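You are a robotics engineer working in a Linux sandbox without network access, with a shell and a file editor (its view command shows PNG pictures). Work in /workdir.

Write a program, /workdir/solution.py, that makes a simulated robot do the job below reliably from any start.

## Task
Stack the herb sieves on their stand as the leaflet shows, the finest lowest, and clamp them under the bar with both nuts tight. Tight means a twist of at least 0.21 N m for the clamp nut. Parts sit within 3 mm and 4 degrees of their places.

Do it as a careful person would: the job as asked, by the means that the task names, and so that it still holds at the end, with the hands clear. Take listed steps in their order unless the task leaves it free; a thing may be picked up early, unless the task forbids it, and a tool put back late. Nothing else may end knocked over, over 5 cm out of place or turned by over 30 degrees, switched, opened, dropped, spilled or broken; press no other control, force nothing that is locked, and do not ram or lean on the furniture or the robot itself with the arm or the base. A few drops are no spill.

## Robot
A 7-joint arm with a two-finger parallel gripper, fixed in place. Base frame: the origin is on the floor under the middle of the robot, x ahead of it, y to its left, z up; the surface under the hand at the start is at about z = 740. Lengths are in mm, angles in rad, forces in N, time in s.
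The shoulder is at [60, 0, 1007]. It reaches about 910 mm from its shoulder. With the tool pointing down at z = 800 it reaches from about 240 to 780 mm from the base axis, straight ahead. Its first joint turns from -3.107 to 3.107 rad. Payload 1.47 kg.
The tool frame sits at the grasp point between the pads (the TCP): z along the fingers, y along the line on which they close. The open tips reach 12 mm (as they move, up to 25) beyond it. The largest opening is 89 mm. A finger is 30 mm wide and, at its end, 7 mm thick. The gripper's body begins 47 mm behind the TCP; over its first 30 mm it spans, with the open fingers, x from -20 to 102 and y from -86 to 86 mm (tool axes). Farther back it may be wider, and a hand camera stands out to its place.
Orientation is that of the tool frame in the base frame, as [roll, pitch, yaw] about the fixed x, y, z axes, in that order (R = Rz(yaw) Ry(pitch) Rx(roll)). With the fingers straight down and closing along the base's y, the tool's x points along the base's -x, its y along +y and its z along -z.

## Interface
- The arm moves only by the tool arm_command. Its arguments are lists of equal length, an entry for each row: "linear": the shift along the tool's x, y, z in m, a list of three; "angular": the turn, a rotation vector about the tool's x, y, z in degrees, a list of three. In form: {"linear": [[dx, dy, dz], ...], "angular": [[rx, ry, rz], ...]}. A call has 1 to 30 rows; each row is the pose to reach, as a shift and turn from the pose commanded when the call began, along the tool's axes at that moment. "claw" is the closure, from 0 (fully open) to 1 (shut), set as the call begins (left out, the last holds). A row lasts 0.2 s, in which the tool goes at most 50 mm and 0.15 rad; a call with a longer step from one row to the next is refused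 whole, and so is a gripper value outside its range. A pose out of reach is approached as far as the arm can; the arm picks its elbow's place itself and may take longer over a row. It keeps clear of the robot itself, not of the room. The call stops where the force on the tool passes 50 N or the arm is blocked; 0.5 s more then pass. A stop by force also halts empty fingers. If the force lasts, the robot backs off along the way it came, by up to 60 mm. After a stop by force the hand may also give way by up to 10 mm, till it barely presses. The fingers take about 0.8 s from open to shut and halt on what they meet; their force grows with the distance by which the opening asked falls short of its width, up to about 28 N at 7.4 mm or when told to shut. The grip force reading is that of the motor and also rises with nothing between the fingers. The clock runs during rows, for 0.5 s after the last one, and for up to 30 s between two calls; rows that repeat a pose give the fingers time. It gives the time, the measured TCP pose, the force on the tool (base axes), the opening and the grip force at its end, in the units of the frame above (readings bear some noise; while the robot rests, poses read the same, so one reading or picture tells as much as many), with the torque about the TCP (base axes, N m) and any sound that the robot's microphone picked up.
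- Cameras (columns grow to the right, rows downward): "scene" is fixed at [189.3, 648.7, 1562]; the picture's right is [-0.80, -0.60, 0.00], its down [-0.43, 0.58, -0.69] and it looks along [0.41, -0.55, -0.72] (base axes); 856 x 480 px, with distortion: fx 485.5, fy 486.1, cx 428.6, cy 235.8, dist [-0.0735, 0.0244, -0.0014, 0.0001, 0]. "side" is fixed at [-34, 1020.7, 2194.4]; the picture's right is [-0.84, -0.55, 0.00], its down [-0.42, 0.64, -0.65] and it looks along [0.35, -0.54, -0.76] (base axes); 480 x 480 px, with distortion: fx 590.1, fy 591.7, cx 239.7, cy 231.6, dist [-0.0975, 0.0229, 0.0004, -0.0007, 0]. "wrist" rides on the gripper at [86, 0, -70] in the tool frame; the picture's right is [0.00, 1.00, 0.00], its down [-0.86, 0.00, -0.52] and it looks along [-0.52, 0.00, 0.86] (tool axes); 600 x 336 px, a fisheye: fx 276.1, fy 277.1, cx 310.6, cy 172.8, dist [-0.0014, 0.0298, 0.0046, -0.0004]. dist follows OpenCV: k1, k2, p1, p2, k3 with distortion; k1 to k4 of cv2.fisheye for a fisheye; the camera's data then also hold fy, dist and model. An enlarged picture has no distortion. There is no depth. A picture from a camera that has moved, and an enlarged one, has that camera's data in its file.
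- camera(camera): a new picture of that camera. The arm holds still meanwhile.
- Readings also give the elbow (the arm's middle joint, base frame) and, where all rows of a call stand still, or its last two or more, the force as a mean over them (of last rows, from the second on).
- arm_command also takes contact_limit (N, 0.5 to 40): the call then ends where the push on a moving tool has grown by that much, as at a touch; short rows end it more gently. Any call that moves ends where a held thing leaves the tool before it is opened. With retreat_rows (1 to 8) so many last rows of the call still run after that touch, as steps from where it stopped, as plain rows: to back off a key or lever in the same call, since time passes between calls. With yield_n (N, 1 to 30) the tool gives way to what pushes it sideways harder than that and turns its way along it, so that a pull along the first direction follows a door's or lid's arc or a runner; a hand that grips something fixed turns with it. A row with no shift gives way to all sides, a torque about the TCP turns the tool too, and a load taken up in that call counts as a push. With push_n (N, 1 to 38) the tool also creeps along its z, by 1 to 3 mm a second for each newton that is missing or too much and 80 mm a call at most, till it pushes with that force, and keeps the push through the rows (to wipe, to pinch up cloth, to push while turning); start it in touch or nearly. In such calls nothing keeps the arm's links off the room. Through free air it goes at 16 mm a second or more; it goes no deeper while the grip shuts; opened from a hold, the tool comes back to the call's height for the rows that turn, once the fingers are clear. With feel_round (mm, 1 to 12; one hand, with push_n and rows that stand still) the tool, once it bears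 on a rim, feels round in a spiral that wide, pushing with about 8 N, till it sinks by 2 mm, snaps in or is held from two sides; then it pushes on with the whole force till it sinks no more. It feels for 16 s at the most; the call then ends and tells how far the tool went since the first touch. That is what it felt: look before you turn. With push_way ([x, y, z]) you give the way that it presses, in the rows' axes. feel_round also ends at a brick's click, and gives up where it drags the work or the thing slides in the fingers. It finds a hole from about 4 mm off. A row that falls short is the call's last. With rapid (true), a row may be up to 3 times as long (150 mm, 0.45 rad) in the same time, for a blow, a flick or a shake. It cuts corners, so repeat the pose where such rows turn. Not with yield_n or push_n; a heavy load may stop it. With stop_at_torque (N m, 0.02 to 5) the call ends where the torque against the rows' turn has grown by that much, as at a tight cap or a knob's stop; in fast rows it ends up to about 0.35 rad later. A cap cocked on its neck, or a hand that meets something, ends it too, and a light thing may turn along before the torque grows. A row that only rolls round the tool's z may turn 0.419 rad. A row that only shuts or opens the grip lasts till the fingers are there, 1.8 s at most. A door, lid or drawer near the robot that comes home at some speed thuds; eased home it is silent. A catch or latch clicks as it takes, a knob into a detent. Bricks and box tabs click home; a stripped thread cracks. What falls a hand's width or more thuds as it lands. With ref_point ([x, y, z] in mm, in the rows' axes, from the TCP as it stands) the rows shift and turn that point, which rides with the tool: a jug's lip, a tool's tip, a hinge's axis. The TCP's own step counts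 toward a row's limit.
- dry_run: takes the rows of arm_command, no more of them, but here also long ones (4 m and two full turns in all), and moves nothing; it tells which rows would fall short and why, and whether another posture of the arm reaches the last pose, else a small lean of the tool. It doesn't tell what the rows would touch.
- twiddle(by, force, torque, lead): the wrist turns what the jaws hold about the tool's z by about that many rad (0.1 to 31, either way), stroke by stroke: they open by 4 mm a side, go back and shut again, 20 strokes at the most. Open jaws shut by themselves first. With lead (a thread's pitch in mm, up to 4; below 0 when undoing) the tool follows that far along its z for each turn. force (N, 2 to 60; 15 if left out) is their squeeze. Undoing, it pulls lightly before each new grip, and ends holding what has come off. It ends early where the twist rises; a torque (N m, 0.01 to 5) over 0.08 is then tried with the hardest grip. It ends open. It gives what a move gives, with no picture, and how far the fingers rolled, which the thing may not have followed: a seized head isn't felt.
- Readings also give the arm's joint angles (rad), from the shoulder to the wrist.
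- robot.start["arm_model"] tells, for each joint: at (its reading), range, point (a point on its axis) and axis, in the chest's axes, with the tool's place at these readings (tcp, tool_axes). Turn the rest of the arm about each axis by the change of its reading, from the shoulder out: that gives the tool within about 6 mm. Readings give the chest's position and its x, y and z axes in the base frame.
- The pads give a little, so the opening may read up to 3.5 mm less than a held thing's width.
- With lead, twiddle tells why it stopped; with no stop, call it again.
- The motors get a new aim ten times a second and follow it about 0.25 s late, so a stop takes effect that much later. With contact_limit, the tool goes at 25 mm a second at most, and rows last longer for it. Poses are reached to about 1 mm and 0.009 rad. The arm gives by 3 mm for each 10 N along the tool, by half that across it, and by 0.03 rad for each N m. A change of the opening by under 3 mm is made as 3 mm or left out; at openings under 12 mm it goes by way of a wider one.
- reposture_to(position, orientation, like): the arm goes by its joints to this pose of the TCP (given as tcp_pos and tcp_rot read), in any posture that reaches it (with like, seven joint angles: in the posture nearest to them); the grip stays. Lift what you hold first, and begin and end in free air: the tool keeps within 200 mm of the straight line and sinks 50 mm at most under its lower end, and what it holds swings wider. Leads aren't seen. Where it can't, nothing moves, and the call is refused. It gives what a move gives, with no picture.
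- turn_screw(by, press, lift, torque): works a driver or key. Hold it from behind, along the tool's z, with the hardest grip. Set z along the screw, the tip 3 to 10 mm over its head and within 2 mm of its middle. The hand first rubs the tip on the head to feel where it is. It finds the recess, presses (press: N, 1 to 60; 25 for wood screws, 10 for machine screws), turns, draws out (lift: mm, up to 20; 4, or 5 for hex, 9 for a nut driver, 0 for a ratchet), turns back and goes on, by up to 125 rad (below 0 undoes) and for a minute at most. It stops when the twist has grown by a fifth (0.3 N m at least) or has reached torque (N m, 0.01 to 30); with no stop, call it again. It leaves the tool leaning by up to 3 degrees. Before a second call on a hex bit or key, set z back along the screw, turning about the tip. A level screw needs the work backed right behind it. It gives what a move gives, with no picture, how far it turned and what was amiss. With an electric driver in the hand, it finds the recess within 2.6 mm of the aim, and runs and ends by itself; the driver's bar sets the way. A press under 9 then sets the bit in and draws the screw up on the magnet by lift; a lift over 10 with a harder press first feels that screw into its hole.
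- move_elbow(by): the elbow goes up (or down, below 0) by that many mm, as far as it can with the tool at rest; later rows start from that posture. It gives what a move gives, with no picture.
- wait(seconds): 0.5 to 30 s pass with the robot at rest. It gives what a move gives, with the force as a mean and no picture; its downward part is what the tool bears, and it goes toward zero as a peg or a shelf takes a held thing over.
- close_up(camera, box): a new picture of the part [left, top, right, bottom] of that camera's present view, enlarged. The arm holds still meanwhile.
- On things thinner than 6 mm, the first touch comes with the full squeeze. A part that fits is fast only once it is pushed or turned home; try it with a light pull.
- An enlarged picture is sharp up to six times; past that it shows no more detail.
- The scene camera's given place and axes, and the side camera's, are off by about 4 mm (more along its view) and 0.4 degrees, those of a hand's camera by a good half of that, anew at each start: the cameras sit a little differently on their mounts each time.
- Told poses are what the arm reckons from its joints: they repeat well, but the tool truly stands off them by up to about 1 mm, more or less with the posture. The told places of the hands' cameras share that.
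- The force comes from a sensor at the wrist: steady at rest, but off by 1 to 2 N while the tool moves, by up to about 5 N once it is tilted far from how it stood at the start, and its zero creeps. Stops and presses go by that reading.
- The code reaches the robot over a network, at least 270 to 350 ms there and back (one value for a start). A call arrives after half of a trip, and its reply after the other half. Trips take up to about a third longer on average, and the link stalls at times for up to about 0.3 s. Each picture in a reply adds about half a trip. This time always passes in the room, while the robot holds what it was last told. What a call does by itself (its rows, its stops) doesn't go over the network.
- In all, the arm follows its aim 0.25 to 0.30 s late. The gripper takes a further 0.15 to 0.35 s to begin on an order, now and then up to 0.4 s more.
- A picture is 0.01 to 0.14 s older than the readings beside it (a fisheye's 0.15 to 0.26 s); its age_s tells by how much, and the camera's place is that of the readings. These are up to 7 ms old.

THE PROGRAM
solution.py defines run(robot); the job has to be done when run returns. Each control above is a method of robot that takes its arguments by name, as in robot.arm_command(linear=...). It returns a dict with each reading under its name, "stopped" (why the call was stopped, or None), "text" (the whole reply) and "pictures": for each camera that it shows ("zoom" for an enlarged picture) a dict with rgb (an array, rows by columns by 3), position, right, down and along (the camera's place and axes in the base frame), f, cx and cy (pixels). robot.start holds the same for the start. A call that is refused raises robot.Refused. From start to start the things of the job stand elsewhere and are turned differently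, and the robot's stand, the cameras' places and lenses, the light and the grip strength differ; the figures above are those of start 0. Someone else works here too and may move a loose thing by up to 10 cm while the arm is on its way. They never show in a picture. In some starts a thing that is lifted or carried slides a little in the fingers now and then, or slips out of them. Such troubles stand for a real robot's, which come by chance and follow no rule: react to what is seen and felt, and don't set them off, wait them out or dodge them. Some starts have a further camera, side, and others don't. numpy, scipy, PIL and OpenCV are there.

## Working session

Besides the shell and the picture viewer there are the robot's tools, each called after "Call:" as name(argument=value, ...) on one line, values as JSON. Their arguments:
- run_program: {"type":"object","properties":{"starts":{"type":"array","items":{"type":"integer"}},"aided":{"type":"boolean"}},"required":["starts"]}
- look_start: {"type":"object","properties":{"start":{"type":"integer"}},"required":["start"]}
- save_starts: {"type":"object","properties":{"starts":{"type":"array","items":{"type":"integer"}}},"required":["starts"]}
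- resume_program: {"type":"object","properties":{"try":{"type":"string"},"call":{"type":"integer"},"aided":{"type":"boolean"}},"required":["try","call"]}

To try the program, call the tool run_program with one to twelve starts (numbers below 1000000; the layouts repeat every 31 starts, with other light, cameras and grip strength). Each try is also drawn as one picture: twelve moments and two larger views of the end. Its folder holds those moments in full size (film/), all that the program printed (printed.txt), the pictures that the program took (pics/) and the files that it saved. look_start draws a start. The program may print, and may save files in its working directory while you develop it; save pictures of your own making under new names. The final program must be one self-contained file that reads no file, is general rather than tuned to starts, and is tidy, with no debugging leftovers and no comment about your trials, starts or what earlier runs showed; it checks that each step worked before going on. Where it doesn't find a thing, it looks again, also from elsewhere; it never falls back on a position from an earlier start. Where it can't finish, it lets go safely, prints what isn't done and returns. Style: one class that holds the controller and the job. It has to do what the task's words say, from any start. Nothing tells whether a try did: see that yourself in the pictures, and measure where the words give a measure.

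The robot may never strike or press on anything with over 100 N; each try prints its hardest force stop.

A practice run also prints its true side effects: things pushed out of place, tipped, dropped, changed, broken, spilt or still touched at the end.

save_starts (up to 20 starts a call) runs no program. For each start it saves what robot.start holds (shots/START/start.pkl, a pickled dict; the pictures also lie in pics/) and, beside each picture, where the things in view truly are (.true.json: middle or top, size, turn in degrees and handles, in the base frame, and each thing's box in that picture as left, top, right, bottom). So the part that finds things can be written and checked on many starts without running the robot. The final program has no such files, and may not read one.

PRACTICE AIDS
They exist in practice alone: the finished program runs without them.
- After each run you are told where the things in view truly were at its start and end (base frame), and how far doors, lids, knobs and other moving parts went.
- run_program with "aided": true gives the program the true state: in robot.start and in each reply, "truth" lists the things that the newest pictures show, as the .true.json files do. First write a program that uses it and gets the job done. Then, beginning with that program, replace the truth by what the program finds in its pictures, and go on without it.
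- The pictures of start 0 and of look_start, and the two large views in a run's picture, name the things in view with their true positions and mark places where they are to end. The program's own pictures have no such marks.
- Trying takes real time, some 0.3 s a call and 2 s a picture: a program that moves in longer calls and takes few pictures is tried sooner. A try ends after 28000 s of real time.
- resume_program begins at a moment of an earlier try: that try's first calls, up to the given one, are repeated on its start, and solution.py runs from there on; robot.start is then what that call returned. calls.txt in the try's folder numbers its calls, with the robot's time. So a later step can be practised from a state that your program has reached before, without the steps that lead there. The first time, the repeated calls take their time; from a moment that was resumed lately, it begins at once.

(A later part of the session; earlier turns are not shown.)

```bash
cd /workdir; cat dev/sol.py
```

```text
"""Stacks the herb sieves on their stand and clamps them under the bar with both nuts.

Lengths are in mm and angles in degrees. A pose is a 4 x 4 matrix; a thing's frame sits in the middle of its foot.
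"""
import itertools

import cv2
import numpy as np
from numpy.linalg import inv, norm
from scipy.ndimage import gaussian_filter1d
from scipy.optimize import least_squares
from scipy.spatial.transform import Rotation


def pose(position=(0, 0, 0), turn=(0, 0, 0)):
    T = np.eye(4)
    T[:3, :3] = Rotation.from_rotvec(turn, degrees=True).as_matrix()
    T[:3, 3] = position
    return T


def hand(position, yaw, lean=0.0):
    """The tool pointing down, its camera toward yaw and its fingers leaning that way."""
    return pose(position, (0, 0, yaw)) @ pose(turn=(180, 0, 0)) @ pose(turn=(0, lean, 0))


def raised(T, by):
    return pose((0, 0, by)) @ T


def moved(T, points):
    return np.asarray(points, float) @ T[:3, :3].T + T[:3, 3]


def turn_of(T):
    return Rotation.from_matrix(T[:3, :3]).as_rotvec(degrees=True)


def heading(T):
    return np.degrees(np.arctan2(T[1, 0], T[0, 0]))


def slant(T):
    return np.degrees(np.arccos(min(1.0, abs(T[2, 2]))))


def wrapped(angle):
    return (angle + 180) % 360 - 180


def circle(radius, z, facing=0, side=1, x=0.0):
    """Outline samples of a level circle: point, normal out of the material, and the side on which it shows."""
    a = np.linspace(0, 2 * np.pi, max(16, int(1.6 * radius)), endpoint=False)
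    c, s, o = np.cos(a), np.sin(a), np.zeros_like(a)
    return np.c_[x + radius * c, radius * s, z + o, side * c, side * s, o, facing + o]


def rounded(length, width, corner, z, facing):
    """Outline samples of a level rectangle with round corners."""
    a, b = length / 2 - corner, width / 2 - corner
    arcs = circle(corner, z, facing)
    arcs[:, :2] += np.where(arcs[:, 3:5] >= 0, 1, -1) * [a, b]
    sides = [(x, s * width / 2, z, 0, s, 0, facing) for s in (1, -1) for x in np.linspace(-a, a, int(a / 2) + 1)]
    ends = [(s * length / 2, y, z, s, 0, 0, facing) for s in (1, -1) for y in np.linspace(-b, b, int(b / 1.5) + 2)]
    return np.vstack([arcs, sides, ends])


def beyond(x, y, length, width, corner):
    """How far a point lies outside a rectangle with round corners (below 0: inside)."""
    u, v = abs(x) - length / 2 + corner, abs(y) - width / 2 + corner
    return np.hypot(np.maximum(u, 0), np.maximum(v, 0)) + np.minimum(np.maximum(u, v), 0) - corner


def ring(inner, outer):
    return lambda x, y: (np.hypot(x, y) >= inner) & (np.hypot(x, y) <= outer)


def band(length, width, inner, outer, across=0):
    return lambda x, y: abs(beyond(x, y - across, length, width, 0) - (inner + outer) / 2) <= (outer - inner) / 2


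def filled(box, step):
    """Points on a box (x from, to, y from, to, z from, to)."""
    axes = [np.linspace(box[i], box[i + 1], int(np.ceil((box[i + 1] - box[i]) / step)) + 1) for i in (0, 2, 4)]
    points = np.stack(np.meshgrid(*axes), -1).reshape(-1, 3)
    return points[((points == points.min(0)) | (points == points.max(0))).any(1)]


def finger_tip(opening):
    return np.sqrt(55 ** 2 - (opening / 2 - 9) ** 2) - 30


def finger_boxes(opening):
    h, tip = opening / 2, finger_tip(opening)
    one = np.array([(-16, 16, h, h + 8, tip - 22, tip), (-16, 16, h, h + 15, tip - 40, tip - 18),
                    (-12, 12, h, h + 28, tip - 58, tip - 38), (-12, 12, h, h + 44, -80, tip - 54)])
    return np.vstack([one, one[:, [0, 1, 3, 2, 4, 5]] * [1, 1, -1, -1, 1, 1]])


def project(view, points):
    """The pixels of points in a picture of the hand's fisheye camera."""
    c = (points - view['T'][:3, 3]) @ view['T'][:3, :3]
    k = view['dist']
    r = np.hypot(c[..., 0], c[..., 1]) + 1e-9
    t = np.minimum(np.arctan2(r, c[..., 2]), 1.6)
    q = t * t
    g = t * (1 + q * (k[0] + q * (k[1] + q * (k[2] + q * k[3])))) / r
    return np.stack([view['f'] * c[..., 0] * g + view['cx'], view['fy'] * c[..., 1] * g + view['cy']], -1)


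def sample(image, uv):
    flat = np.clip(uv, -9, 9999).astype(np.float32).reshape(-1, uv.shape[-2], 2)
    out = cv2.remap(image, flat[..., 0], flat[..., 1], cv2.INTER_LINEAR)
    return out.reshape(uv.shape[:-1] + image.shape[2:])


def masked(view, bodies):
    """The view without the pixels that these convex bodies, given as points, cover."""
    hidden = np.zeros(view['seen'].shape, np.uint8)
    for points in bodies:
        cv2.fillConvexPoly(hidden, cv2.convexHull(np.round(project(view, points)).astype(np.int32)), 1)
    return dict(view, seen=view['seen'] * (1 - cv2.dilate(hidden, np.ones((5, 5), np.uint8))))


TABLE = 740.0
SIEVES = ('blue', 'green', 'yellow', 'red')
CUPS = ('pan',) + SIEVES
ROD, ROD_TOP = 70.0, 185.0
TIGHT = 0.32
# Height of each part's foot over the table once it is seated, in the leaflet's order.
SEAT = dict(pan=19.0, blue=45.0, green=71.0, yellow=97.0, red=123.0, lid=149.5, bar=160.0, nut=182.0)
# Length, width, corner radius and height.
SIZE = dict({cup: (100, 100, 50, 33) for cup in CUPS}, lid=(100, 100, 50, 11), bar=(172, 32, 12, 15),
            nut=(30, 30, 15, 16), stand=(184, 124, 16, 18))
# Width between the pads, opening on the way in, and height of the finger ends over the part's foot.
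GRIP = dict({cup: (5.2, 22, 16.5) for cup in CUPS}, lid=(18, 44, 14.5), bar=(32, 56, 4), nut=(29.6, 52, 4))
WALL = 47.6
HAND_BOXES = [(-24, 24, -52, 52, -85, -47), (-40, 40, -52, 52, -150, -85), (-46, 46, -46, 46, -290, -150),
              (78, 110, -15, 15, -98, -64), (36, 100, -10, 10, -150, -95), (-66, -30, -24, 24, -145, -88)]
ARM_REACH, TOOL_LENGTH, WRIST_OFFSET = 640.0, 247.0, 76.0
CAMERA_MOUNT = pose((85.6, 0, -69.6), (0, -31.15, 0)) @ pose(turn=(0, 0, 90))

FAR, ANY, NEAR = -1, 0, 1
CUP_OUTLINE = np.vstack([circle(50, 33), circle(47.6, 33, ANY, -1), circle(50, 7, NEAR)])
OUTLINE = dict(
    {cup: CUP_OUTLINE for cup in CUPS},
    lid=np.vstack([circle(49.6, 10.5), circle(8.6, 33, FAR), circle(9, 10.5, NEAR)]),
    bar=np.vstack([rounded(172, 32, 12, 15, FAR), rounded(172, 32, 12, 0, NEAR)]),
    nut=np.vstack([circle(14.3, 16), circle(4.85, 16, ANY, -1)]),
    stand=np.vstack([rounded(184, 124, 16, 17.3, FAR), circle(47.1, 25.6, FAR, -1), circle(53.6, 25.6, FAR)]))
TIPS = [circle(3, ROD_TOP, x=x) for x in (ROD, -ROD)]
# What things look like from above: regions at a height, each with a colour that it has (1) or lacks (-1).
PATTERN = dict(
    stand=[('dark', 1, 17, band(184, 124, -99, -6)), ('dark', -1, 10, band(184, 124, 12, 24))],
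    leaflet=[('grey', 1, 0, band(420, 40, -99, 0, -24)), ('wood', 1, 0, band(420, 24, -99, 0, 16)),
             ('wood', 1, 0, lambda x, y: (abs(abs(x) - 235) < 14) & (abs(y) < 14))],
    **{colour: [(colour, 1, 33, ring(44, 49)), (colour, 1, 12, ring(43, 49)), (colour, -1, 20, ring(66, 74))]
       for colour in SIEVES},
    lid=[('black', 1, 22, ring(0, 6)), ('metal', 1, 10, ring(26, 45)), ('metal', -1, 10, ring(56, 64))],
    bar=[('black', 1, 15, band(172, 32, -99, -4)), ('black', -1, 8, band(172, 32, 10, 18))],
    pan=[('metal', 1, 33, ring(0, 14)), ('metal', 1, 33, ring(14, 45)), ('metal', -1, 25, ring(62, 70))],
    nut=[('grey', 1, 16, ring(7, 12)), ('grey', -1, 16, ring(20, 28))])
CELL = 3.0
MAP_X, MAP_Y = np.mgrid[200:1000:CELL, -750:750:CELL]


class SieveStacker:
    """Finds the parts with the hand's camera, stacks them on the stand and tightens the nuts."""

    def __init__(self, robot):
        self.robot = robot
        self.state = robot.start
        self.shoulder = np.add(robot.start['chest position'], robot.start['arm_model']['point'][0])
        self.tool = self.reading()
        self.fix = np.eye(4)
        self.body = np.vstack([filled(box, 14) for box in HAND_BOXES])
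        self.stand = self.leaflet = self.held = self.in_hand = None
        self.loose = []
        self.stacked = []
        self.nuts = {}

    # ---------------------------------------------------------------- moving

    def reading(self):
        return pose(self.state['tcp_pos'], Rotation.from_euler('xyz', self.state['tcp_rot']).as_rotvec(degrees=True))

    def call(self, control, aim=None, **arguments):
        """Runs a control and keeps track of the commanded pose, which is steadier than the read one."""
        self.state = getattr(self.robot, control)(**arguments)
        start, self.tool = self.tool, self.reading()
        if aim is not None:
            way = aim[:3, 3] - start[:3, 3]
            if self.state['stopped']:
                aim = pose(way * (way @ (self.tool - aim)[:3, 3]) / (way @ way + 1e-9)) @ aim
            error = inv(aim) @ self.tool
            if norm(error[:3, 3]) < 6 and norm(turn_of(error)) < 1.5:
                self.tool = aim
        return not self.state['stopped']

    def bearing(self, T):
        return np.degrees(np.arctan2(*(T[:3, 3] - self.shoulder)[1::-1]))

    def roll(self, T):
        """How far the last joint has to turn the camera away from facing outward."""
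        return wrapped(heading(T) - self.bearing(T))

    def follow(self, poses, rows=30, **options):
        """Goes through these tool poses, one a row. False if a call was stopped."""
        for first in range(0, len(poses), rows):
            batch = poses[first:first + rows]
            steps = [inv(self.tool) @ T for T in batch]
            if not self.call('arm_command', batch[-1], linear=[(T[:3, 3] / 1000).tolist() for T in steps],
                             angular=[turn_of(T).tolist() for T in steps], **options):
                return False
        return True

    def line(self, start, goal, step, swing):
        """Poses on the straight way, at most step and swing apart, rolling the way that the last joint allows."""
        roll = self.roll(goal) - self.roll(start)
        yaw = roll + self.bearing(goal) - self.bearing(start)
        lean = turn_of(inv(pose(turn=(0, 0, yaw)) @ start) @ goal)
        shift = goal[:3, 3] - start[:3, 3]
        count = int(max(norm(shift) / step, (abs(yaw) + norm(lean)) / swing)) + 1
        return [pose(start[:3, 3] + k * shift, (0, 0, k * yaw)) @ pose(-start[:3, 3]) @ start @ pose(turn=k * lean)
                for k in np.linspace(0, 1, count + 1)[1:]]

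    def move(self, goal, **options):
        poses = self.line(self.tool, goal, *((30, 7) if self.held else (45, 8)))
        return self.follow(poses, rows=22, **options)

    def feel(self, goal, limit, step=5.0):
        """Moves slowly toward goal. True if it touched something on the way."""
        return not self.follow(self.line(self.tool, goal, step, 3), contact_limit=limit)

    def set_fingers(self, opening):
        self.follow([self.tool] * 2, claw=float(np.clip(1 - opening / 89, 0, 1)))

    def holding(self):
        return self.held is not None and abs(self.state['opening'] - GRIP[self.held][0]) < 3.5

    def wrist(self, T):
        """Where the arm's wrist stands when it is as near to the shoulder as it can be."""
        back = T[:3, 3] - TOOL_LENGTH * T[:3, 2]
        across = np.cross(T[:3, 2], np.cross(self.shoulder - back, T[:3, 2]))
        return back + WRIST_OFFSET * across / norm(across)

    def reachable(self, T):
        return norm(self.wrist(T) - self.shoulder) < ARM_REACH and abs(self.roll(T)) < 155

    def obstacles(self, without=None):
        """The things on the table as upright prisms: a pose and a size each."""
        things = [thing for thing in self.loose if thing is not without] + [('stand', self.stand)]
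        things += [(kind, self.seat(kind)) for kind in self.stacked]
        prisms = [(T, SIZE[kind]) for kind, T in things] + [(T, (18, 18, 9, 33)) for kind, T in things if kind == 'lid']
        prisms += [(self.stand @ pose((x, 0, 0)), (8, 8, 4, ROD_TOP)) for x in (ROD, -ROD)]
        return prisms + [(self.seat('nut', x), SIZE['nut']) for x in self.nuts]

    def gaps(self, points, without=None):
        """How far each point is from the nearest thing on the table."""
        gaps = np.full(len(points), 200.0)
        for T, size in self.obstacles(without):
            x, y, z = moved(inv(T), points).T
            gaps = np.minimum(gaps, np.maximum(beyond(x, y, *size[:3]), z - size[3]))
        if self.leaflet is not None:
            x, y, z = moved(inv(self.leaflet), points).T
            gaps = np.minimum(gaps, np.maximum.reduce([abs(x) - 235, 0.9 * (y + z / 2), z - 270]))
        return gaps

    @staticmethod
    def hull(kind):
        length, width, corner, height = SIZE[kind]
        return np.vstack([rounded(length, width, corner, z, ANY)[:, :3] for z in (0, height)])

    def clearance(self, poses, opening, without=None):
        """The least gap that hand, forearm and held part keep to the things on the table at these tool poses."""
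        points = [self.body] + [filled(box, 9) for box in finger_boxes(opening)]
        if self.held:
            points.append(moved(self.in_hand, self.hull(self.held)))
        points = np.vstack([moved(T, np.vstack(points)) for T in poses])
        arm = np.vstack([np.linspace(self.wrist(T), self.shoulder, 20)[:10] for T in poses])
        return min(self.gaps(points[points[:, 2] < TABLE + 300], without).min(initial=200),
                   self.gaps(arm, without).min() - 50)

    def passable(self, start, goal):
        poses = [start] + self.line(start, goal, 18, 9)
        return all(map(self.reachable, poses[1:])) and self.clearance(poses, self.state['opening']) > 10

    def crossing(self, start, goal):
        """The corners of a way that goes up, across and down, no higher than it has to, or None."""
        if self.passable(start, goal):
            return [goal]
        low, high = sorted((start[2, 3], goal[2, 3]))
        for z in np.r_[np.arange(high, TABLE + 380, 20), np.arange(high - 30, low, -30), low]:
            corners = [raised(T, z - T[2, 3]) for T in (start, goal)]
            if self.passable(*corners):
                return corners + [goal]
        return None

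    def travel(self, *goals):
        """Goes over and round the things on the table to whichever of these poses is easiest to get to."""
        start, routes = self.tool, []
        for goal in filter(self.reachable, goals):
            aside = 140 * goal[:3, 1] * [1, 1, 0]
            inward = [pose((self.shoulder - T[:3, 3]) * [0.25, 0.25, 0]) @ T for T in (start, goal)]
            for via in ([], [pose(aside) @ goal], [pose(-aside) @ goal], inward[:1], inward[1:]):
                stops = [start] + via + [goal]
                legs = [self.crossing(a, b) for a, b in zip(stops, stops[1:])]
                if all(legs):
                    corners = sum(legs, [])
                    climb = max(T[2, 3] for T in corners + [start]) - max(start[2, 3], goal[2, 3])
                    routes.append((climb + 40 * len(via) + 0.15 * abs(self.roll(goal)), corners))
                    if climb <= 40:
                        break
        if not routes:
            raise RuntimeError('there is no free way for the arm')
        corners = min(routes, key=lambda route: route[0])[1]
< truncated lines 318-495 >
... for these kinds of things on the table and notes where they are. Gives the kinds that it saw."""
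        seen = []
        for kind in [kind for kind in PATTERN if kind in kinds]:
            found = []
            for view in views:
                for score, T in self.candidates(view, kind):
                    if kind == 'leaflet':
                        found.append((score, T))
                    elif kind == 'stand' or self.vacant(T, kind):
                        T, share = self.fit(view, OUTLINE[kind], T, (12, 12, 0, 0, 0, 5 * (kind in ('bar', 'stand'))))
                        if share > (0.75 if kind in ('nut', 'lid') else 0.45):
                            found.append((score + share - norm(T[:2, 3] - view['T'][:2, 3]) / 1000, T))
            found = [T for _, T in sorted(found, key=lambda entry: -entry[0])]
            if not found:
                continue
            seen.append(kind)
            if kind in ('stand', 'leaflet'):
                setattr(self, kind, found[0])
                continue
            kept = []
            for T in found + [T for other, T in self.loose if other == kind]:
                if len(kept) < self.wanted(kind) and all(norm(T[:2, 3] - K[:2, 3]) > 26 for K in kept):
                    kept.append(T)
            self.loose = [thing for thing in self.loose if thing[0] != kind] + [(kind, T) for T in kept]
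        return seen

    def vacant(self, T, kind):
        """Whether no thing of another kind is known to stand at this place."""
        others = [thing for thing in self.loose + [('stand', self.stand)] if thing[0] != kind and thing[1] is not None]
        if self.leaflet is not None:
            x, y, _ = moved(inv(self.leaflet), T[:3, 3])
            if abs(x) < 200 and y < 0:
                return False
        return all(beyond(*moved(inv(K), T[:3, 3])[:2], *SIZE[other][:3]) > 6 for other, K in others)

    def wanted(self, kind):
        return 2 - len(self.nuts) if kind == 'nut' else int(kind not in self.stacked)

    def missing(self):
        kinds = [kind for kind, _ in self.loose]
        return [kind for kind in SEAT if kinds.count(kind) < self.wanted(kind)] + ['stand'] * (self.stand is None)

    def survey(self):
        """Looks the whole table over, and from further places while something is missing."""
        self.loose = []
        side = 1 if self.tool[1, 3] > 0 else -1
        views = []
        for x, lean, places in ((560, 31, (380, 0, -400)), (400, 25, (-250, 200)), (600, 40, (220, -220))):
            for y in places:
                self.swing_to(hand((x, side * y, TABLE + 375), 0, lean))
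                views.append(self.look())
            self.detect(views, self.missing() + ['leaflet'] * (self.leaflet is None))
            if not self.missing():
                return
        if self.stand is None:
            raise RuntimeError('the stand is not to be seen')

    def calibrate(self):
        """Finds the camera's true place on the hand from four views of the stand, taken from all sides."""
        self.swing_to(hand((*self.stand[:2, 3], TABLE + 300), self.bearing(self.stand) - 135))
        found = []
        for roll in (-135, -45, 45, 135):
            self.move(hand((*self.stand[:2, 3], TABLE + 265), self.bearing(self.stand) + roll))
            view = self.look()
            T, share = self.fit(view, OUTLINE['stand'], self.stand, (16, 16, 6, 0, 0, 2))
            if share < 0.5:
                return False
            found.append(self.edges(view, OUTLINE['stand'], T, 2.0))
            for tip in TIPS:
                at, share = self.fit(view, tip, T, (4, 4, 0, 0, 0, 0))
                if share > 0.6:
                    found.append(self.edges(view, tip, at, 1.5))
        start, views = self.stand, list({id(edges['view']): edges['view'] for edges in found}.values())
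        x, doubt = np.zeros(12), np.array([3, 3, 5, 0.3, 0.3, 0.3, 20, 20, 0.3, 0.15, 0.15, 5])
        for _ in range(3):
            x = least_squares(lambda x: np.concatenate([self.misfit(edges, start @ pose(x[6:9], x[9:]),
                                                                    pose(x[:3], x[3:6])) for edges in found] + [x / doubt]),
                              x, loss='soft_l1', f_scale=0.3).x
            self.fix, self.stand = pose(x[:3], x[3:6]), start @ pose(x[6:9], x[9:])
            found = [self.edges(dict(view, T=view['told'] @ self.fix), np.vstack([OUTLINE['stand']] + TIPS),
                                self.stand, 1.5) for view in views]
        return True

    def seat(self, kind, x=0.0):
        return self.stand @ pose((x, 0, SEAT[kind]))

    def see_stand(self, view):
        """Measures the stand again by what the stack, the rods and the held part leave of it in sight."""
        near = [moved(view['tool'] @ self.in_hand, self.hull(self.held))] if self.held else []
        near += [moved(self.seat('nut', x), self.hull('nut')) for x in self.nuts]
        stack = [moved(self.seat(kind), self.hull(kind)) for kind in self.stacked]
        rods = [moved(self.stand, filled((x - 4, x + 4, -4, 4, z, z + 40), 40))
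                for x in (ROD, -ROD) for z in (25, 65, 105, 145)]
        T, share = self.fit(masked(view, near + stack + rods), OUTLINE['stand'], self.stand, (4, 4, 0, 0, 0, 1.5))
        if share > 0.45:
            self.stand = T
        return share > 0.45

    def see_held(self, view):
        """Measures how the held part sits in the fingers."""
        spread = (8, 0.5, 8, 1, 8, 1 if self.held == 'bar' else 0)
        T, share = self.fit(view, OUTLINE[self.held], view['tool'] @ self.in_hand, spread)
        if share > 0.45:
            self.in_hand = inv(view['tool']) @ T
        return share > 0.45

    # ---------------------------------------------------------------- handling

    def locate(self, kind):
        """Looks down on a loose part of this kind, and searches the table if it has gone. Gives its entry."""
        for _ in range(3):
            things = [thing for thing in self.loose if thing[0] == kind]
            if things:
                way = things[0][1][:3, 3] - self.shoulder
                place = self.shoulder[:2] + way[:2] * np.clip(norm(way[:2]) - 70, 330, 590) / norm(way[:2])
                self.swing_to(hand((*place, TABLE + 320), self.bearing(things[0][1]), 31))
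                if self.detect([self.look()], [kind]):
                    return next(thing for thing in self.loose if thing[0] == kind)
            self.survey()
        raise RuntimeError(f'the {kind} part is not to be seen')

    def grips(self, kind, T):
        """All the ways to take a part: the tool's pose, and whether the part can go to the stand in that grip."""
        width, _, height = GRIP[kind]
        yaws = (0, 180) if kind == 'bar' else np.arange(0, 360, 15) + self.bearing(T) - heading(T)
        spots = [(0, WALL), (0, -WALL)] if kind in CUPS else [(0, 0), (40, 0), (-40, 0)] if kind == 'bar' else [(0, 0)]
        for yaw, spot, lean in itertools.product(yaws, spots, (0, 15, 25, 35, 45, 55)):
            end = (*spot, height + 15 * np.sin(np.radians(lean)) - lean / 30)
            tool = T @ pose(turn=(0, 0, yaw)) @ hand(end, 0, lean) @ pose((min(lean / 3, 10), 0, -finger_tip(width)))
            yield raised(tool, -min(lean / 3, 10) * np.sin(np.radians(lean))), lean + abs(spot[0]) / 4

    def plan_grip(self, thing):
        """The grip that leans least and keeps the hand farthest from other things."""
        kind, T = thing
        best = None
        for tool, awkward in self.grips(kind, T):
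            cost = 12 * (awkward > 0) + awkward / 3 + abs(self.roll(tool)) / 60
            if (best is None or cost < best[0]) and self.reachable(tool) and self.reachable(raised(tool, 55)):
                gap = self.clearance([tool], GRIP[kind][1], without=thing)
                cost += max(0, 30 - gap) / 4 + 3 * max(0, 9 - gap)
                if gap > 0 and (best is None or cost < best[0]):
                    best = cost, tool, awkward == 0
        if best is None:
            raise RuntimeError(f'the hand cannot get at the {kind} part')
        return best[1:]

    def pick(self, thing, tool):
        """Takes a part, looking on the way down and before closing whether it is still there."""
        kind, T = thing
        self.set_fingers(GRIP[kind][1])
        height = 50 - GRIP[kind][2]
        if not self.travel(raised(tool, height)):
            return False
        for down in (False, True):
            if down and self.feel(tool, 5):
                return False
            seen, share = self.fit(self.look(), OUTLINE[kind], T, (8, 8, 0, 0, 0, 3 * (kind == 'bar')))
            if share < 0.5 or (down and norm(seen[:2, 3] - T[:2, 3]) > 4):
                return False
            tool, T = seen @ inv(T) @ tool, seen
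            self.move(raised(tool, 0 if down else height))
        self.set_fingers(0)
        self.held = kind
        if not self.holding():
            return False
        self.loose = [other for other in self.loose if other is not thing]
        self.in_hand = inv(tool) @ T
        if kind != 'bar':
            self.in_hand = self.in_hand @ pose(turn=(0, 0, heading(tool) - heading(T)))
        return self.move(raised(self.tool, 48)) and self.holding()

    def let_go(self):
        """Opens the fingers a little and takes them straight up."""
        if self.held:
            self.set_fingers(GRIP[self.held][0] + 13)
        self.held = None
        self.move(raised(self.tool, 40))

    def set_down(self):
        """Stands the held part on a free spot of the table that is easy to reach."""
        kind, here = self.held, self.tool @ self.in_hand
        spots = []
        for turn, radius in itertools.product(range(-40, 41, 4), range(400, 661, 20)):
            way = self.bearing(here) + turn
            if abs(way) <= max(abs(self.bearing(here)), 30):
                T = pose((*self.shoulder[:2], TABLE), (0, 0, way)) @ pose((radius, 0, 0), (0, 0, self.roll(here)))
                gap = self.gaps(moved(T, np.vstack([self.hull(kind), [0, 0, 0]]))).min()
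                spots.append((norm(T[:2, 3] - here[:2, 3]) + 8 * max(0, 50 - gap), T))
        for _, T in sorted(spots, key=lambda spot: spot[0]):
            tool = T @ inv(self.in_hand)
            if self.reachable(tool) and self.clearance([tool], GRIP[kind][1]) > 8:
                if self.travel(raised(tool, 48)) and self.move(raised(tool, 18)):
                    self.feel(raised(tool, -6), 4, 2.5)
                self.loose.insert(0, (kind, T))
                return
        raise RuntimeError(f'there is no free spot for the {kind} part')

    def fetch(self, kind):
        """Takes a part in the grip that suits the stand; one that lies awkwardly is first brought nearer."""
        for _ in range(8):
            thing = self.locate(kind)
            tool, plain = self.plan_grip(thing)
            if self.pick(thing, tool):
                if plain:
                    return
                self.set_down()
            self.let_go()
        raise RuntimeError(f'the {kind} part could not be picked up')

    def lower(self, x=0.0):
        """Carries the held part over the stand and lowers it into its seat. True if it went home."""
        kind = self.held
        depth = dict(bar=ROD_TOP - SEAT['bar'], nut=ROD_TOP - SEAT['nut']).get(kind, 7)
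        yaws = [self.bearing(self.seat(kind, x)) + 148 - heading(self.stand)] if kind == 'nut' else [0, 180]

        def tool(yaw, offset):
            return self.seat(kind, x) @ pose(offset, (0, 0, yaw)) @ inv(self.in_hand)

        if not self.travel(*[tool(yaw, (0, 0, depth + 22)) for yaw in yaws]):
            return False
        yaw = min(yaws, key=lambda yaw: abs(wrapped(heading(tool(yaw, (0, 0, 0))) - heading(self.tool))))
        for u, v in [(0, 0), (0, 0), (1, 0), (-1, 0), (0, 1), (0, -1), (1.4, 1.4), (-1.4, -1.4), (1.4, -1.4), (-1.4, 1.4)]:
            view = self.look()
            if not (self.holding() and self.see_held(view) and self.see_stand(view)):
                return False
            if not self.move(tool(yaw, (u, v, depth + 4))):
                return False
            self.feel(tool(yaw, (u, v, -5)), 5, 2.0)
            if not self.holding():
                return False
            if (inv(self.seat(kind, x)) @ self.tool @ self.in_hand)[2, 3] < min(3, depth / 2):
                return True
            self.move(tool(yaw, (u, v, depth + 18)))
        return False

    def sits(self, kind):
        """Looks whether a part sits level in its seat."""
        self.move(raised(self.tool, max(0, self.seat(kind)[2, 3] + 110 - self.tool[2, 3])))
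        view = self.look()
        self.see_stand(masked(view, [moved(self.seat(kind), self.hull(kind))]))
        T, share = self.fit(view, OUTLINE[kind], self.seat(kind), (2, 2, 8, 6, 6, 0))
        error = inv(self.seat(kind)) @ T
        return share > 0.5 and norm(error[:3, 3]) < 4 and slant(error) < 3

    def stack(self, kind):
        for _ in range(4):
            self.fetch(kind)
            seated = self.lower()
            if not seated and self.holding():
                self.set_down()
            self.let_go()
            if seated and self.sits(kind):
                self.stacked.append(kind)
                return
        raise RuntimeError(f'the {kind} part does not sit in its place')

    def start_nut(self, x):
        """Puts a nut on a rod and turns it until its thread holds."""
        for _ in range(4):
            self.fetch('nut')
            if self.lower(x):
                nut = self.tool @ self.in_hand
                self.follow([nut @ pose((0, 0, -k / 288), (0, 0, -k)) @ inv(self.in_hand) for k in range(12, 301, 12)], rows=13)
                if self.feel(raised(self.tool, 5), 4, 1.0):
                    self.nuts[x] = (self.tool @ self.in_hand)[2, 3]
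                    self.let_go()
                    return
            if self.holding():
                self.set_down()
            self.let_go()
        raise RuntimeError('a nut does not take on its thread')

    def screw(self, x, turns):
        axis = self.seat('nut', x)
        tool = hand((*axis[:2, 3], self.nuts[x] + 27.5), self.bearing(axis))
        self.set_fingers(44)
        self.travel(raised(tool, 30))
        for _ in range(turns):
            self.look()
            self.move(tool)
            self.call('twiddle', by=4 * np.pi, lead=1.25, torque=TIGHT)
            tool = raised(tool, self.tool[2, 3] - tool[2, 3])
            if self.state['fingers rolled'] < 12:
                break
        self.nuts[x] = tool[2, 3] - 27.5
        self.move(raised(tool, 30))

    def run(self):
        self.survey()
        self.calibrate()
        for kind in CUPS + ('lid', 'bar'):
            self.stack(kind)
        self.start_nut(ROD)
        self.screw(ROD, 2)
        self.start_nut(-ROD)
        self.screw(-ROD, 6)
        self.screw(ROD, 3)
        self.screw(-ROD, 2)
        self.rise()


def run(robot):
    SieveStacker(robot).run()
```

```bash
cd /workdir; cat dev/dbg.py dev/lg.sh dev/mk.sh dev/off.py; ls runs; ls runs/012_start5 | head -30
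```

```text
# ---- development hooks
import time as _time, pickle as _pickle, traceback as _tb
np.set_printoptions(precision=1, suppress=True, linewidth=200)
_log = open('log.txt', 'w'); _depth = [0]; _pic = [0]; _views = {}
def _say(*a): print('  ' * _depth[0] + ' '.join(str(x) for x in a), file=_log, flush=True)
def _fmt(x):
    if isinstance(x, np.ndarray) and x.shape == (4, 4):
        return '<%.1f %.1f %.1f y%.1f s%.1f>' % (*x[:3, 3], heading(x), slant(x))
    if isinstance(x, np.ndarray) and x.size > 8: return 'arr%d' % len(x)
    if isinstance(x, dict): return 'view%s' % x.get('n', '')
    if isinstance(x, (list, tuple)): return '(' + ' '.join(_fmt(y) for y in x[:8]) + ')'
    if isinstance(x, (float, np.floating)): return '%.2f' % x
    return str(x)
def _wrap(name):
    f = getattr(SieveStacker, name)
    def g(self, *a, **k):
        _say('>', name, _fmt(a), 't=%.0f' % self.state['time']); _depth[0] += 1
        try: r = f(self, *a, **k)
        finally: _depth[0] -= 1
        extra = ''
        if name == 'calibrate': extra = 'fix %s %s stand %s' % (self.fix[:3, 3], np.round(turn_of(self.fix), 2).tolist(), _fmt(self.stand))
        if name in ('detect',): extra = _fmt(self.stand) + _fmt(self.leaflet) + ' '.join(k + _fmt(T) for k, T in self.loose if k in a[1])
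        if name in ('see_held', 'pick') and self.in_hand is not None: extra = '%s %s' % (self.in_hand[:3, 3], turn_of(pose(turn=(180, 0, 0)) @ self.in_hand))
        _say('<', name, _fmt(r), extra)
        return r
    setattr(SieveStacker, name, g)
for _n in 'survey detect calibrate see_stand see_held locate plan_grip pick let_go set_down fetch lower sits stack start_nut screw travel turn_nut tighten see_nut recover flip'.split():
    if hasattr(SieveStacker, _n): _wrap(_n)
_call = SieveStacker.call
def _c(self, control, aim=None, **k):
    r = _call(self, control, aim, **k); s = self.state
    _say('.', control[:5], len(k.get('linear', [])) or '', {q: v for q, v in k.items() if q not in ('linear', 'angular', 'position', 'orientation', 'like')} or '', _fmt(self.tool), 'rd', (self.reading() - self.tool)[:3, 3], 'F', s['force'], 'T', s['torque'], 'op', s['opening'],
         'q', np.round(s['joint angles'], 1).tolist() if control == 'reposture_to' else '', 'STOP ' + s['stopped'][:110] if s['stopped'] else '', [x for x in s if x in ('sound', 'sounds', 'heard')] and s.get('sound', s.get('sounds', s.get('heard'))) or '')
    if control == 'twiddle': _say('    ', {q: v for q, v in s.items() if q not in ('text', 'truth', 'pictures', 'chest axes', 'chest position', 'elbow', 'joint angles', 'tcp_pos', 'tcp_rot', 'force', 'torque', 'opening')})
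    return r
SieveStacker.call = _c
_look0 = SieveStacker.look
class _Spy:
    def __init__(s, r): s.r = r
    def camera(s, **k):
        s.last = s.r.camera(**k); return s.last
def _look(self):
    real, before = self.robot, self.tool; self.robot = spy = _Spy(real)
    try: v = _look0(self)
    finally: self.robot = real
    r = spy.last; p = r['pictures']['wrist']; _pic[0] += 1; v['n'] = _pic[0]
    _pickle.dump(dict(pic=p, state={k: x for k, x in self.state.items() if k != 'pictures'}, truth=r.get('truth'),
                      me={k: getattr(self, k) for k in ('fix', 'tool', 'stand', 'leaflet', 'held', 'in_hand', 'loose', 'stacked', 'nuts', 'shoulder')}), open('v%03d.pkl' % _pic[0], 'wb'))
    _say('* look', _pic[0], 'e', (v['tool'] - before)[:3, 3], '%.2f' % norm(turn_of(inv(before) @ v['tool'])), ' '.join('%s%s t%s' % (t['name'].replace('sieve ', '').replace('clamp ', '').replace(' sieve', ''), (*map(int, t['centre'][:2]), int(t['foot_top_z'][0])), t['tilt']) for t in r.get('truth') or [] if norm(np.array(t['centre'][:2]) - self.tool[:2, 3]) < 90 and self.tool[2, 3] < 1050))
    return v
SieveStacker.look = _look
_fit = SieveStacker.fit
def _f(self, view, outline, T, spread):
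    r = _fit(self, view, outline, T, spread)
    d = inv(T) @ r[0]
    if spread[0] != 12: _say('~ fit', len(outline), _fmt(r[0]), 'd', d[:3, 3], turn_of(d), 'q %.2f' % r[1])
    n = view.get('n', 0)
    im = _views.setdefault(n, cv2.resize(view['rgb'].astype(np.uint8), None, fx=2, fy=2, interpolation=cv2.INTER_CUBIC))
    e = self.edges(view, outline, r[0], 1.5)
    for u, w, s in zip(project(view, moved(r[0], e['points'])), e['weight'], e['seen']):
        if s: cv2.circle(im, tuple(np.round(2 * u + 0.5).astype(int)), 1, (255, 0, 255) if w > 0.3 else (0, 255, 255), -1)
    cv2.imwrite('o%03d.jpg' % n, im[..., ::-1])
    for k in list(_views)[:-8]: del _views[k]
    return r
SieveStacker.fit = _f
_run = run
def run(robot):
    t = _time.process_time()
    try: _run(robot)
    except Exception: _say(_tb.format_exc()); print('EXC', _tb.format_exc()[-300:])
    _say('cpu', _time.process_time() - t)
#!/bin/sh
# compact log: lg.sh file
sed -e 's/  */ /g' -e 's/stopped in row \([0-9]*\): the force on the tool changed.*/touch \1/' -e "s/{'contact_limit': \([0-9.]*\)}/CL\1/" -e "s/{'claw': \([0-9]\.[0-9][0-9]\?\)[0-9]*}/claw\1/" -e 's/ q *$//' -e 's/ \. arm_c/ ./' "$1" | grep -v -e '> see_' -e '> detect' -e '< travel' -e '< let_go' -e '> let_go' -e '< fetch' -e '> fetch' -e '< locate' -e '> plan_grip' -e '> locate' -e '< stack'
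#!/bin/sh
cat /workdir/dev/sol.py /workdir/dev/dbg.py > /workdir/solution.py
import sys,pickle,glob,time,os; sys.path.insert(0,'/workdir/dev')
from sol import *
from PIL import Image
np.set_printoptions(precision=2, suppress=True, linewidth=190)
def load(run,n):
    d=pickle.load(open(glob.glob('/workdir/runs/%03d_*/v%03d.pkl'%(run,n) if isinstance(run,int) else '/workdir/runs/%s/v%03d.pkl'%(run,n))[0],'rb'))
    S=SieveStacker.__new__(SieveStacker); S.__dict__.update(d['me']); S.state=d['state']
    S.body=np.vstack([filled(box,14) for box in HAND_BOXES])
    v=S.view_of(d['pic']); v['truth']=d['truth']; return S,v
def unwrap(v,T,z=33,r0=42,r1=56,k=10,n=800):
    a,r=np.meshgrid(np.linspace(0,2*np.pi,n),np.arange(r0,r1,1/k))
    im=sample(v['rgb'],project(v,moved(T,np.dstack([r*np.cos(a),r*np.sin(a),0*r+z])))).astype(np.uint8)
    return im
def overlay(S,v,outline,T,k=2):
    im=cv2.resize(v['rgb'].astype(np.uint8),None,fx=k,fy=k,interpolation=cv2.INTER_CUBIC)
    e=S.edges(v,outline,T,1.5)
    for u,w,s in zip(project(v,moved(T,e['points'])),e['weight'],e['seen']):
        if s: cv2.circle(im,tuple(np.round(k*u+(k-1)/2).astype(int)),1,(255,0,255) if w>0.3 else (0,255,255),-1)
    return im
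002_start0
003_start0
004_start0
005_start8
006_start12
006_start14
006_start15
006_start16
006_start17
006_start19
006_start2
006_start5
006_start7
006_start9
007_start8
008_start0
009_start0
010_start0
011_start0
012_start5
012_start9
calls.txt
film
film.png
log.txt
o001.jpg
o002.jpg
o003.jpg
o004.jpg
o005.jpg
o006.jpg
o007.jpg
o008.jpg
o009.jpg
o010.jpg
o011.jpg
o012.jpg
o013.jpg
o014.jpg
o015.jpg
o016.jpg
o017.jpg
o018.jpg
o019.jpg
o020.jpg
o021.jpg
o022.jpg
o023.jpg
o024.jpg
o025.jpg
o026.jpg
```

```bash
cd /workdir; sed -n 315,497p dev/sol.py
```

```text
            raise RuntimeError('there is no free way for the arm')
        corners = min(routes, key=lambda route: route[0])[1]
        return all(self.move(corner) for corner in corners if norm(corner - self.tool) > 2 or corner is corners[-1])

    def rise(self):
        """Takes the empty hand straight up, out of the way of everything."""
        start = self.tool
        poses = []
        for z in np.arange(start[2, 3] + 30, TABLE + 320, 30):
            T = raised(poses[-1] if poses else start, 30)
            for _ in range(6):
                if norm(self.wrist(T) - self.shoulder) > ARM_REACH:
                    T = pose((self.shoulder - T[:3, 3]) * [0.007, 0.007, 0]) @ T
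            poses.append(T)
        self.follow(poses)

    def swing_to(self, goal):
        """Takes the empty hand to a high pose, with the elbow straight up."""
        self.rise()
        like = np.radians([self.bearing(goal), 0, 0, 100, 0, 60, -self.roll(goal)])
        try:
            self.call('reposture_to', goal, position=goal[:3, 3].tolist(), like=like.tolist(),
                      orientation=Rotation.from_matrix(goal[:3, :3]).as_euler('xyz').tolist())
        except self.robot.Refused:
            self.move(goal)

    # ---------------------------------------------------------------- seeing

    @staticmethod
    def camera_pose(picture):
        T = np.eye(4)
        T[:3] = np.transpose([picture['right'], picture['down'], picture['along'], picture['position']])
        return T

    def look(self):
        """Takes a picture, and draws the tool's pose toward the one that the camera's data tell."""
        view = self.view_of(self.robot.camera(camera='wrist')['pictures']['wrist'])
        error = inv(self.tool) @ view['tool']
        self.tool = self.tool @ pose(0.6 * error[:3, 3], 0.6 * turn_of(error))
        return view

    def view_of(self, picture):
        """A picture of the hand's camera with its corrected pose, its colours, and the fingers masked out."""
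        told = self.camera_pose(picture)
        rows, cols = np.indices(picture['rgb'].shape[:2])
        seen = (np.hypot(cols - picture['cx'], rows - picture['cy']) < 1.05 * picture['f']).astype(np.float32)
        seen[:3] = seen[-3:] = seen[:, :3] = seen[:, -3:] = 0
        view = dict(picture, rgb=picture['rgb'].astype(np.float32), told=told, T=told @ self.fix, seen=seen,
                    tool=told @ inv(CAMERA_MOUNT))
        view = masked(view, [moved(view['tool'], filled(box, 15)) for box in finger_boxes(self.state['opening'])])
        return dict(view, colours=self.colours(view))

    @staticmethod
    def colours(view):
        """For each colour a picture of how well each pixel has it, from -1 to 1, judged against the table's wood."""
        log = np.log(cv2.GaussianBlur(view['rgb'], (0, 0), 0.7) + 4)
        a, b, light = log[..., 0] - log[..., 1], log[..., 1] - log[..., 2], log.mean(2)
        table = (view['seen'] > 0) & (a > 0.14) & (a < 0.5) & (b > 0.22) & (b < 0.7)
        if table.any():
            a, b, light = (x - np.median(x[table]) for x in (a, b, light))
        greyness, tint = -(0.24 * a + 0.36 * b) / 0.187, abs(0.36 * a - 0.24 * b) / 0.433
        neutral = np.minimum.reduce([(greyness - 0.5) / 0.15, (1.8 - greyness) / 0.2, (0.17 - tint) / 0.05])
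        margins = dict(
            wood=np.minimum(0.17 - np.hypot(a, 0.8 * b), light + 1.1) / 0.06,
            grey=np.minimum(neutral, (light + 0.55) / 0.15),
            metal=np.minimum(neutral, (light + 0.95) / 0.15),
            dark=np.minimum((greyness - 0.45) / 0.15, (-0.15 - light) / 0.15),
            black=np.minimum((greyness - 0.3) / 0.15, (-0.5 - light) / 0.15),
            blue=np.minimum(-0.55 - b, -0.3 - a) / 0.08,
            green=np.minimum(-0.42 - a, b + 0.3) / 0.08,
            yellow=np.minimum.reduce([b - 0.25, 0.15 - a, a + 0.33]) / 0.08,
            red=(a - 0.25) / 0.08)
        return {name: (np.clip(margin, -1, 1) * view['seen']).astype(np.float32) for name, margin in margins.items()}

    @staticmethod
    def candidates(view, kind):
        """The places on the table that match a thing's pattern, best first, each with its score."""
        maps = [sample(view['colours'][colour], project(view, np.dstack([MAP_X, MAP_Y, 0 * MAP_X + TABLE + z]))) * sign
                for colour, sign, z, _ in PATTERN[kind]]
        yaws, half = dict(bar=(range(0, 180, 6), 108), stand=(range(0, 180, 6), 147),
                          leaflet=(range(60, 121, 3), 255)).get(kind, ([0], 75))
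        u, v = np.mgrid[-half:half + 1:CELL, -half:half + 1:CELL]
        scores = []
        for yaw in np.radians(yaws):
            x, y = np.cos(yaw) * u + np.sin(yaw) * v, np.cos(yaw) * v - np.sin(yaw) * u
            kernels = [region(x, y) / region(x, y).sum() for *_, region in PATTERN[kind]]
            parts = [cv2.filter2D(m, -1, k, borderType=cv2.BORDER_CONSTANT) for m, k in zip(maps, kernels)]
            scores.append((np.mean(parts, 0) + np.min(parts, 0)) / 2)
        score, turn = np.max(scores, 0), np.argmax(scores, 0)
        found = []
        while score.max() > 0.3 and len(found) < 8:
            cell = np.unravel_index(score.argmax(), score.shape)
            found.append((score[cell], pose((MAP_X[cell], MAP_Y[cell], TABLE), (0, 0, yaws[turn[cell]]))))
            score[np.hypot(MAP_X - MAP_X[cell], MAP_Y - MAP_Y[cell]) < (28 if kind == 'nut' else 70)] = -1
        return found

    @staticmethod
    def showing(view, outline, T):
        """The samples of an outline that the thing's own body leaves in sight."""
        toward = ((moved(inv(T), view['T'][:3, 3]) - outline[:, :3]) * outline[:, 3:6]).sum(1)
        return outline[toward * outline[:, 6] >= 0]

    def edges(self, view, outline, T, reach):
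        """For each outline sample the strongest edge within reach (pixels) along its normal."""
        outline = self.showing(view, outline, T)
        points, normals = moved(T, outline[:, :3]), outline[:, 3:6] @ T[:3, :3].T
        uv = project(view, points)
        along = project(view, points + 0.2 * np.cross(T[:3, 2], normals)) - uv
        along /= norm(along, axis=1)[:, None] + 1e-9
        normal = along[:, ::-1] * [1, -1]
        offsets = np.arange(-np.ceil(reach) - 3, np.ceil(reach) + 3.1, 0.5)
        line = uv[:, None] + offsets[:, None] * normal[:, None]
        colour = sum(sample(view['rgb'], line + k * along[:, None]) for k in (-1.5, -0.5, 0.5, 1.5)) / 4
        slope = 2 * gaussian_filter1d(colour, 1.6, axis=1, order=1)
        grey = slope.mean(2, keepdims=True)
        strength = np.sqrt(grey[..., 0] ** 2 + 4 * ((slope - grey) ** 2).mean(2))
        peak = (strength >= np.roll(strength, 1, 1)) & (strength > np.roll(strength, -1, 1)) & (abs(offsets) <= reach)
        best = np.argmax(peak * strength * (1 - 0.5 * (offsets / reach) ** 2), 1).clip(1, len(offsets) - 2)
        i = np.arange(len(uv))
        a, b, c = strength[i, best - 1], strength[i, best], strength[i, best + 1]
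        shift = offsets[best] + np.clip(0.25 * (a - c) / np.minimum(a - 2 * b + c, -1e-6), -0.5, 0.5)
        seen = sample(view['seen'], uv[None])[0] > 0.99
        weight = np.clip((b / (colour.mean((1, 2)) + 15) - 0.015) / 0.04, 0, 1) * peak[i, best] * seen
        return dict(view=view, points=outline[:, :3], uv=uv + shift[:, None] * normal, normal=normal,
                    weight=weight, seen=seen)

    @staticmethod
    def misfit(edges, T, fix=None):
        view = edges['view'] if fix is None else dict(edges['view'], T=edges['view']['told'] @ fix)
        return ((project(view, moved(T, edges['points'])) - edges['uv']) * edges['normal']).sum(1) * edges['weight']

    def search(self, view, outline, T, spread):
        """Tries a grid of poses round T. Gives the offsets that lie best on the picture's edges, and the grid's step."""
        outline = self.showing(view, outline, T)
        pixel = norm(moved(T, outline[:, :3].mean(0)) - view['T'][:3, 3]) / view['f']
        lever = np.repeat([1, np.radians(norm(outline[:, :2], axis=1).max())], 3)
        step = pixel
        while np.prod(2 * np.floor(spread * lever / step) + 1) > 3000:
            step *= 1.1
        grid = np.array(list(itertools.product(*[np.arange(-n, n + 1) * step / k
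                                                 for n, k in zip(np.floor(spread * lever / step), lever)])))
        log = np.log(cv2.GaussianBlur(view['rgb'], (0, 0), 0.8) + 15)
        gy, gx = np.gradient(2 * log - log.mean(2, keepdims=True), axis=(0, 1))
        lie = np.dstack([(gy * gy - gx * gx).mean(2), -2 * (gx * gy).mean(2)])
        lie *= (view['seen'] / ((gx * gx + gy * gy).mean(2) + 0.06 ** 2))[..., None]
        lie = cv2.GaussianBlur(lie, (0, 0), 0.5 * step / pixel)
        turns = Rotation.from_rotvec(grid[:, 3:], degrees=True).as_matrix().transpose(0, 2, 1)
        ahead = outline[:, :3] + 0.2 * np.cross([0, 0, 1], outline[:, 3:6])
        uv, uv2 = (project(view, moved(T, p @ turns + grid[:, None, :3])) for p in (outline[:, :3], ahead))
        angle = 2 * np.arctan2(uv2[..., 1] - uv[..., 1], uv2[..., 0] - uv[..., 0])
        score = (sample(lie, uv) * np.dstack([np.cos(angle), np.sin(angle)])).sum(2).mean(1)
        best = []
        while len(best) < 3 and score.max() > 0:
            best.append(grid[score.argmax()])
            score[abs((grid - best[-1]) * lever).max(1) < 2.5 * step] = 0
        return best, step / pixel

    def fit(self, view, outline, T, spread):
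        """Fits an outline that lies within spread (three shifts, three turns) of T.

        Gives the pose and the share of the outline that the picture bears out."""
        spread = np.array(spread, float)
        offsets, coarse = self.search(view, outline, T, spread)
        axes, fits = np.eye(6)[:, spread > 0], []

        def placed(x):
            return T @ pose(*np.split(axes @ x, 2))

        for x in np.array(offsets + [np.zeros(6)]) @ axes:
            for reach in (0.7 * coarse + 1.2, 1.8, 1.5):
                edges = self.edges(view, outline, placed(x), reach)
                x = least_squares(lambda x: np.r_[self.misfit(edges, placed(x)), x / (spread @ axes)], x,
                                  loss='soft_l1', f_scale=0.3, xtol=1e-3).x
            closeness = np.exp(-(self.misfit(edges, placed(x)) / (edges['weight'] + 1e-6) / 1.2) ** 2)
            support = (closeness * np.minimum(2 * edges['weight'], 1)).sum()
            fits.append((placed(x), support / max(edges['seen'].sum(), 0.35 * len(closeness))))
        return max(fits, key=lambda fit: fit[1])

    def detect(self, views, kinds):
        """Looks for these kinds of things on the table and notes where they are. Gives the kinds that it saw."""
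        seen = []
        for kind in [kind for kind in PATTERN if kind in kinds]:
            found = []
```

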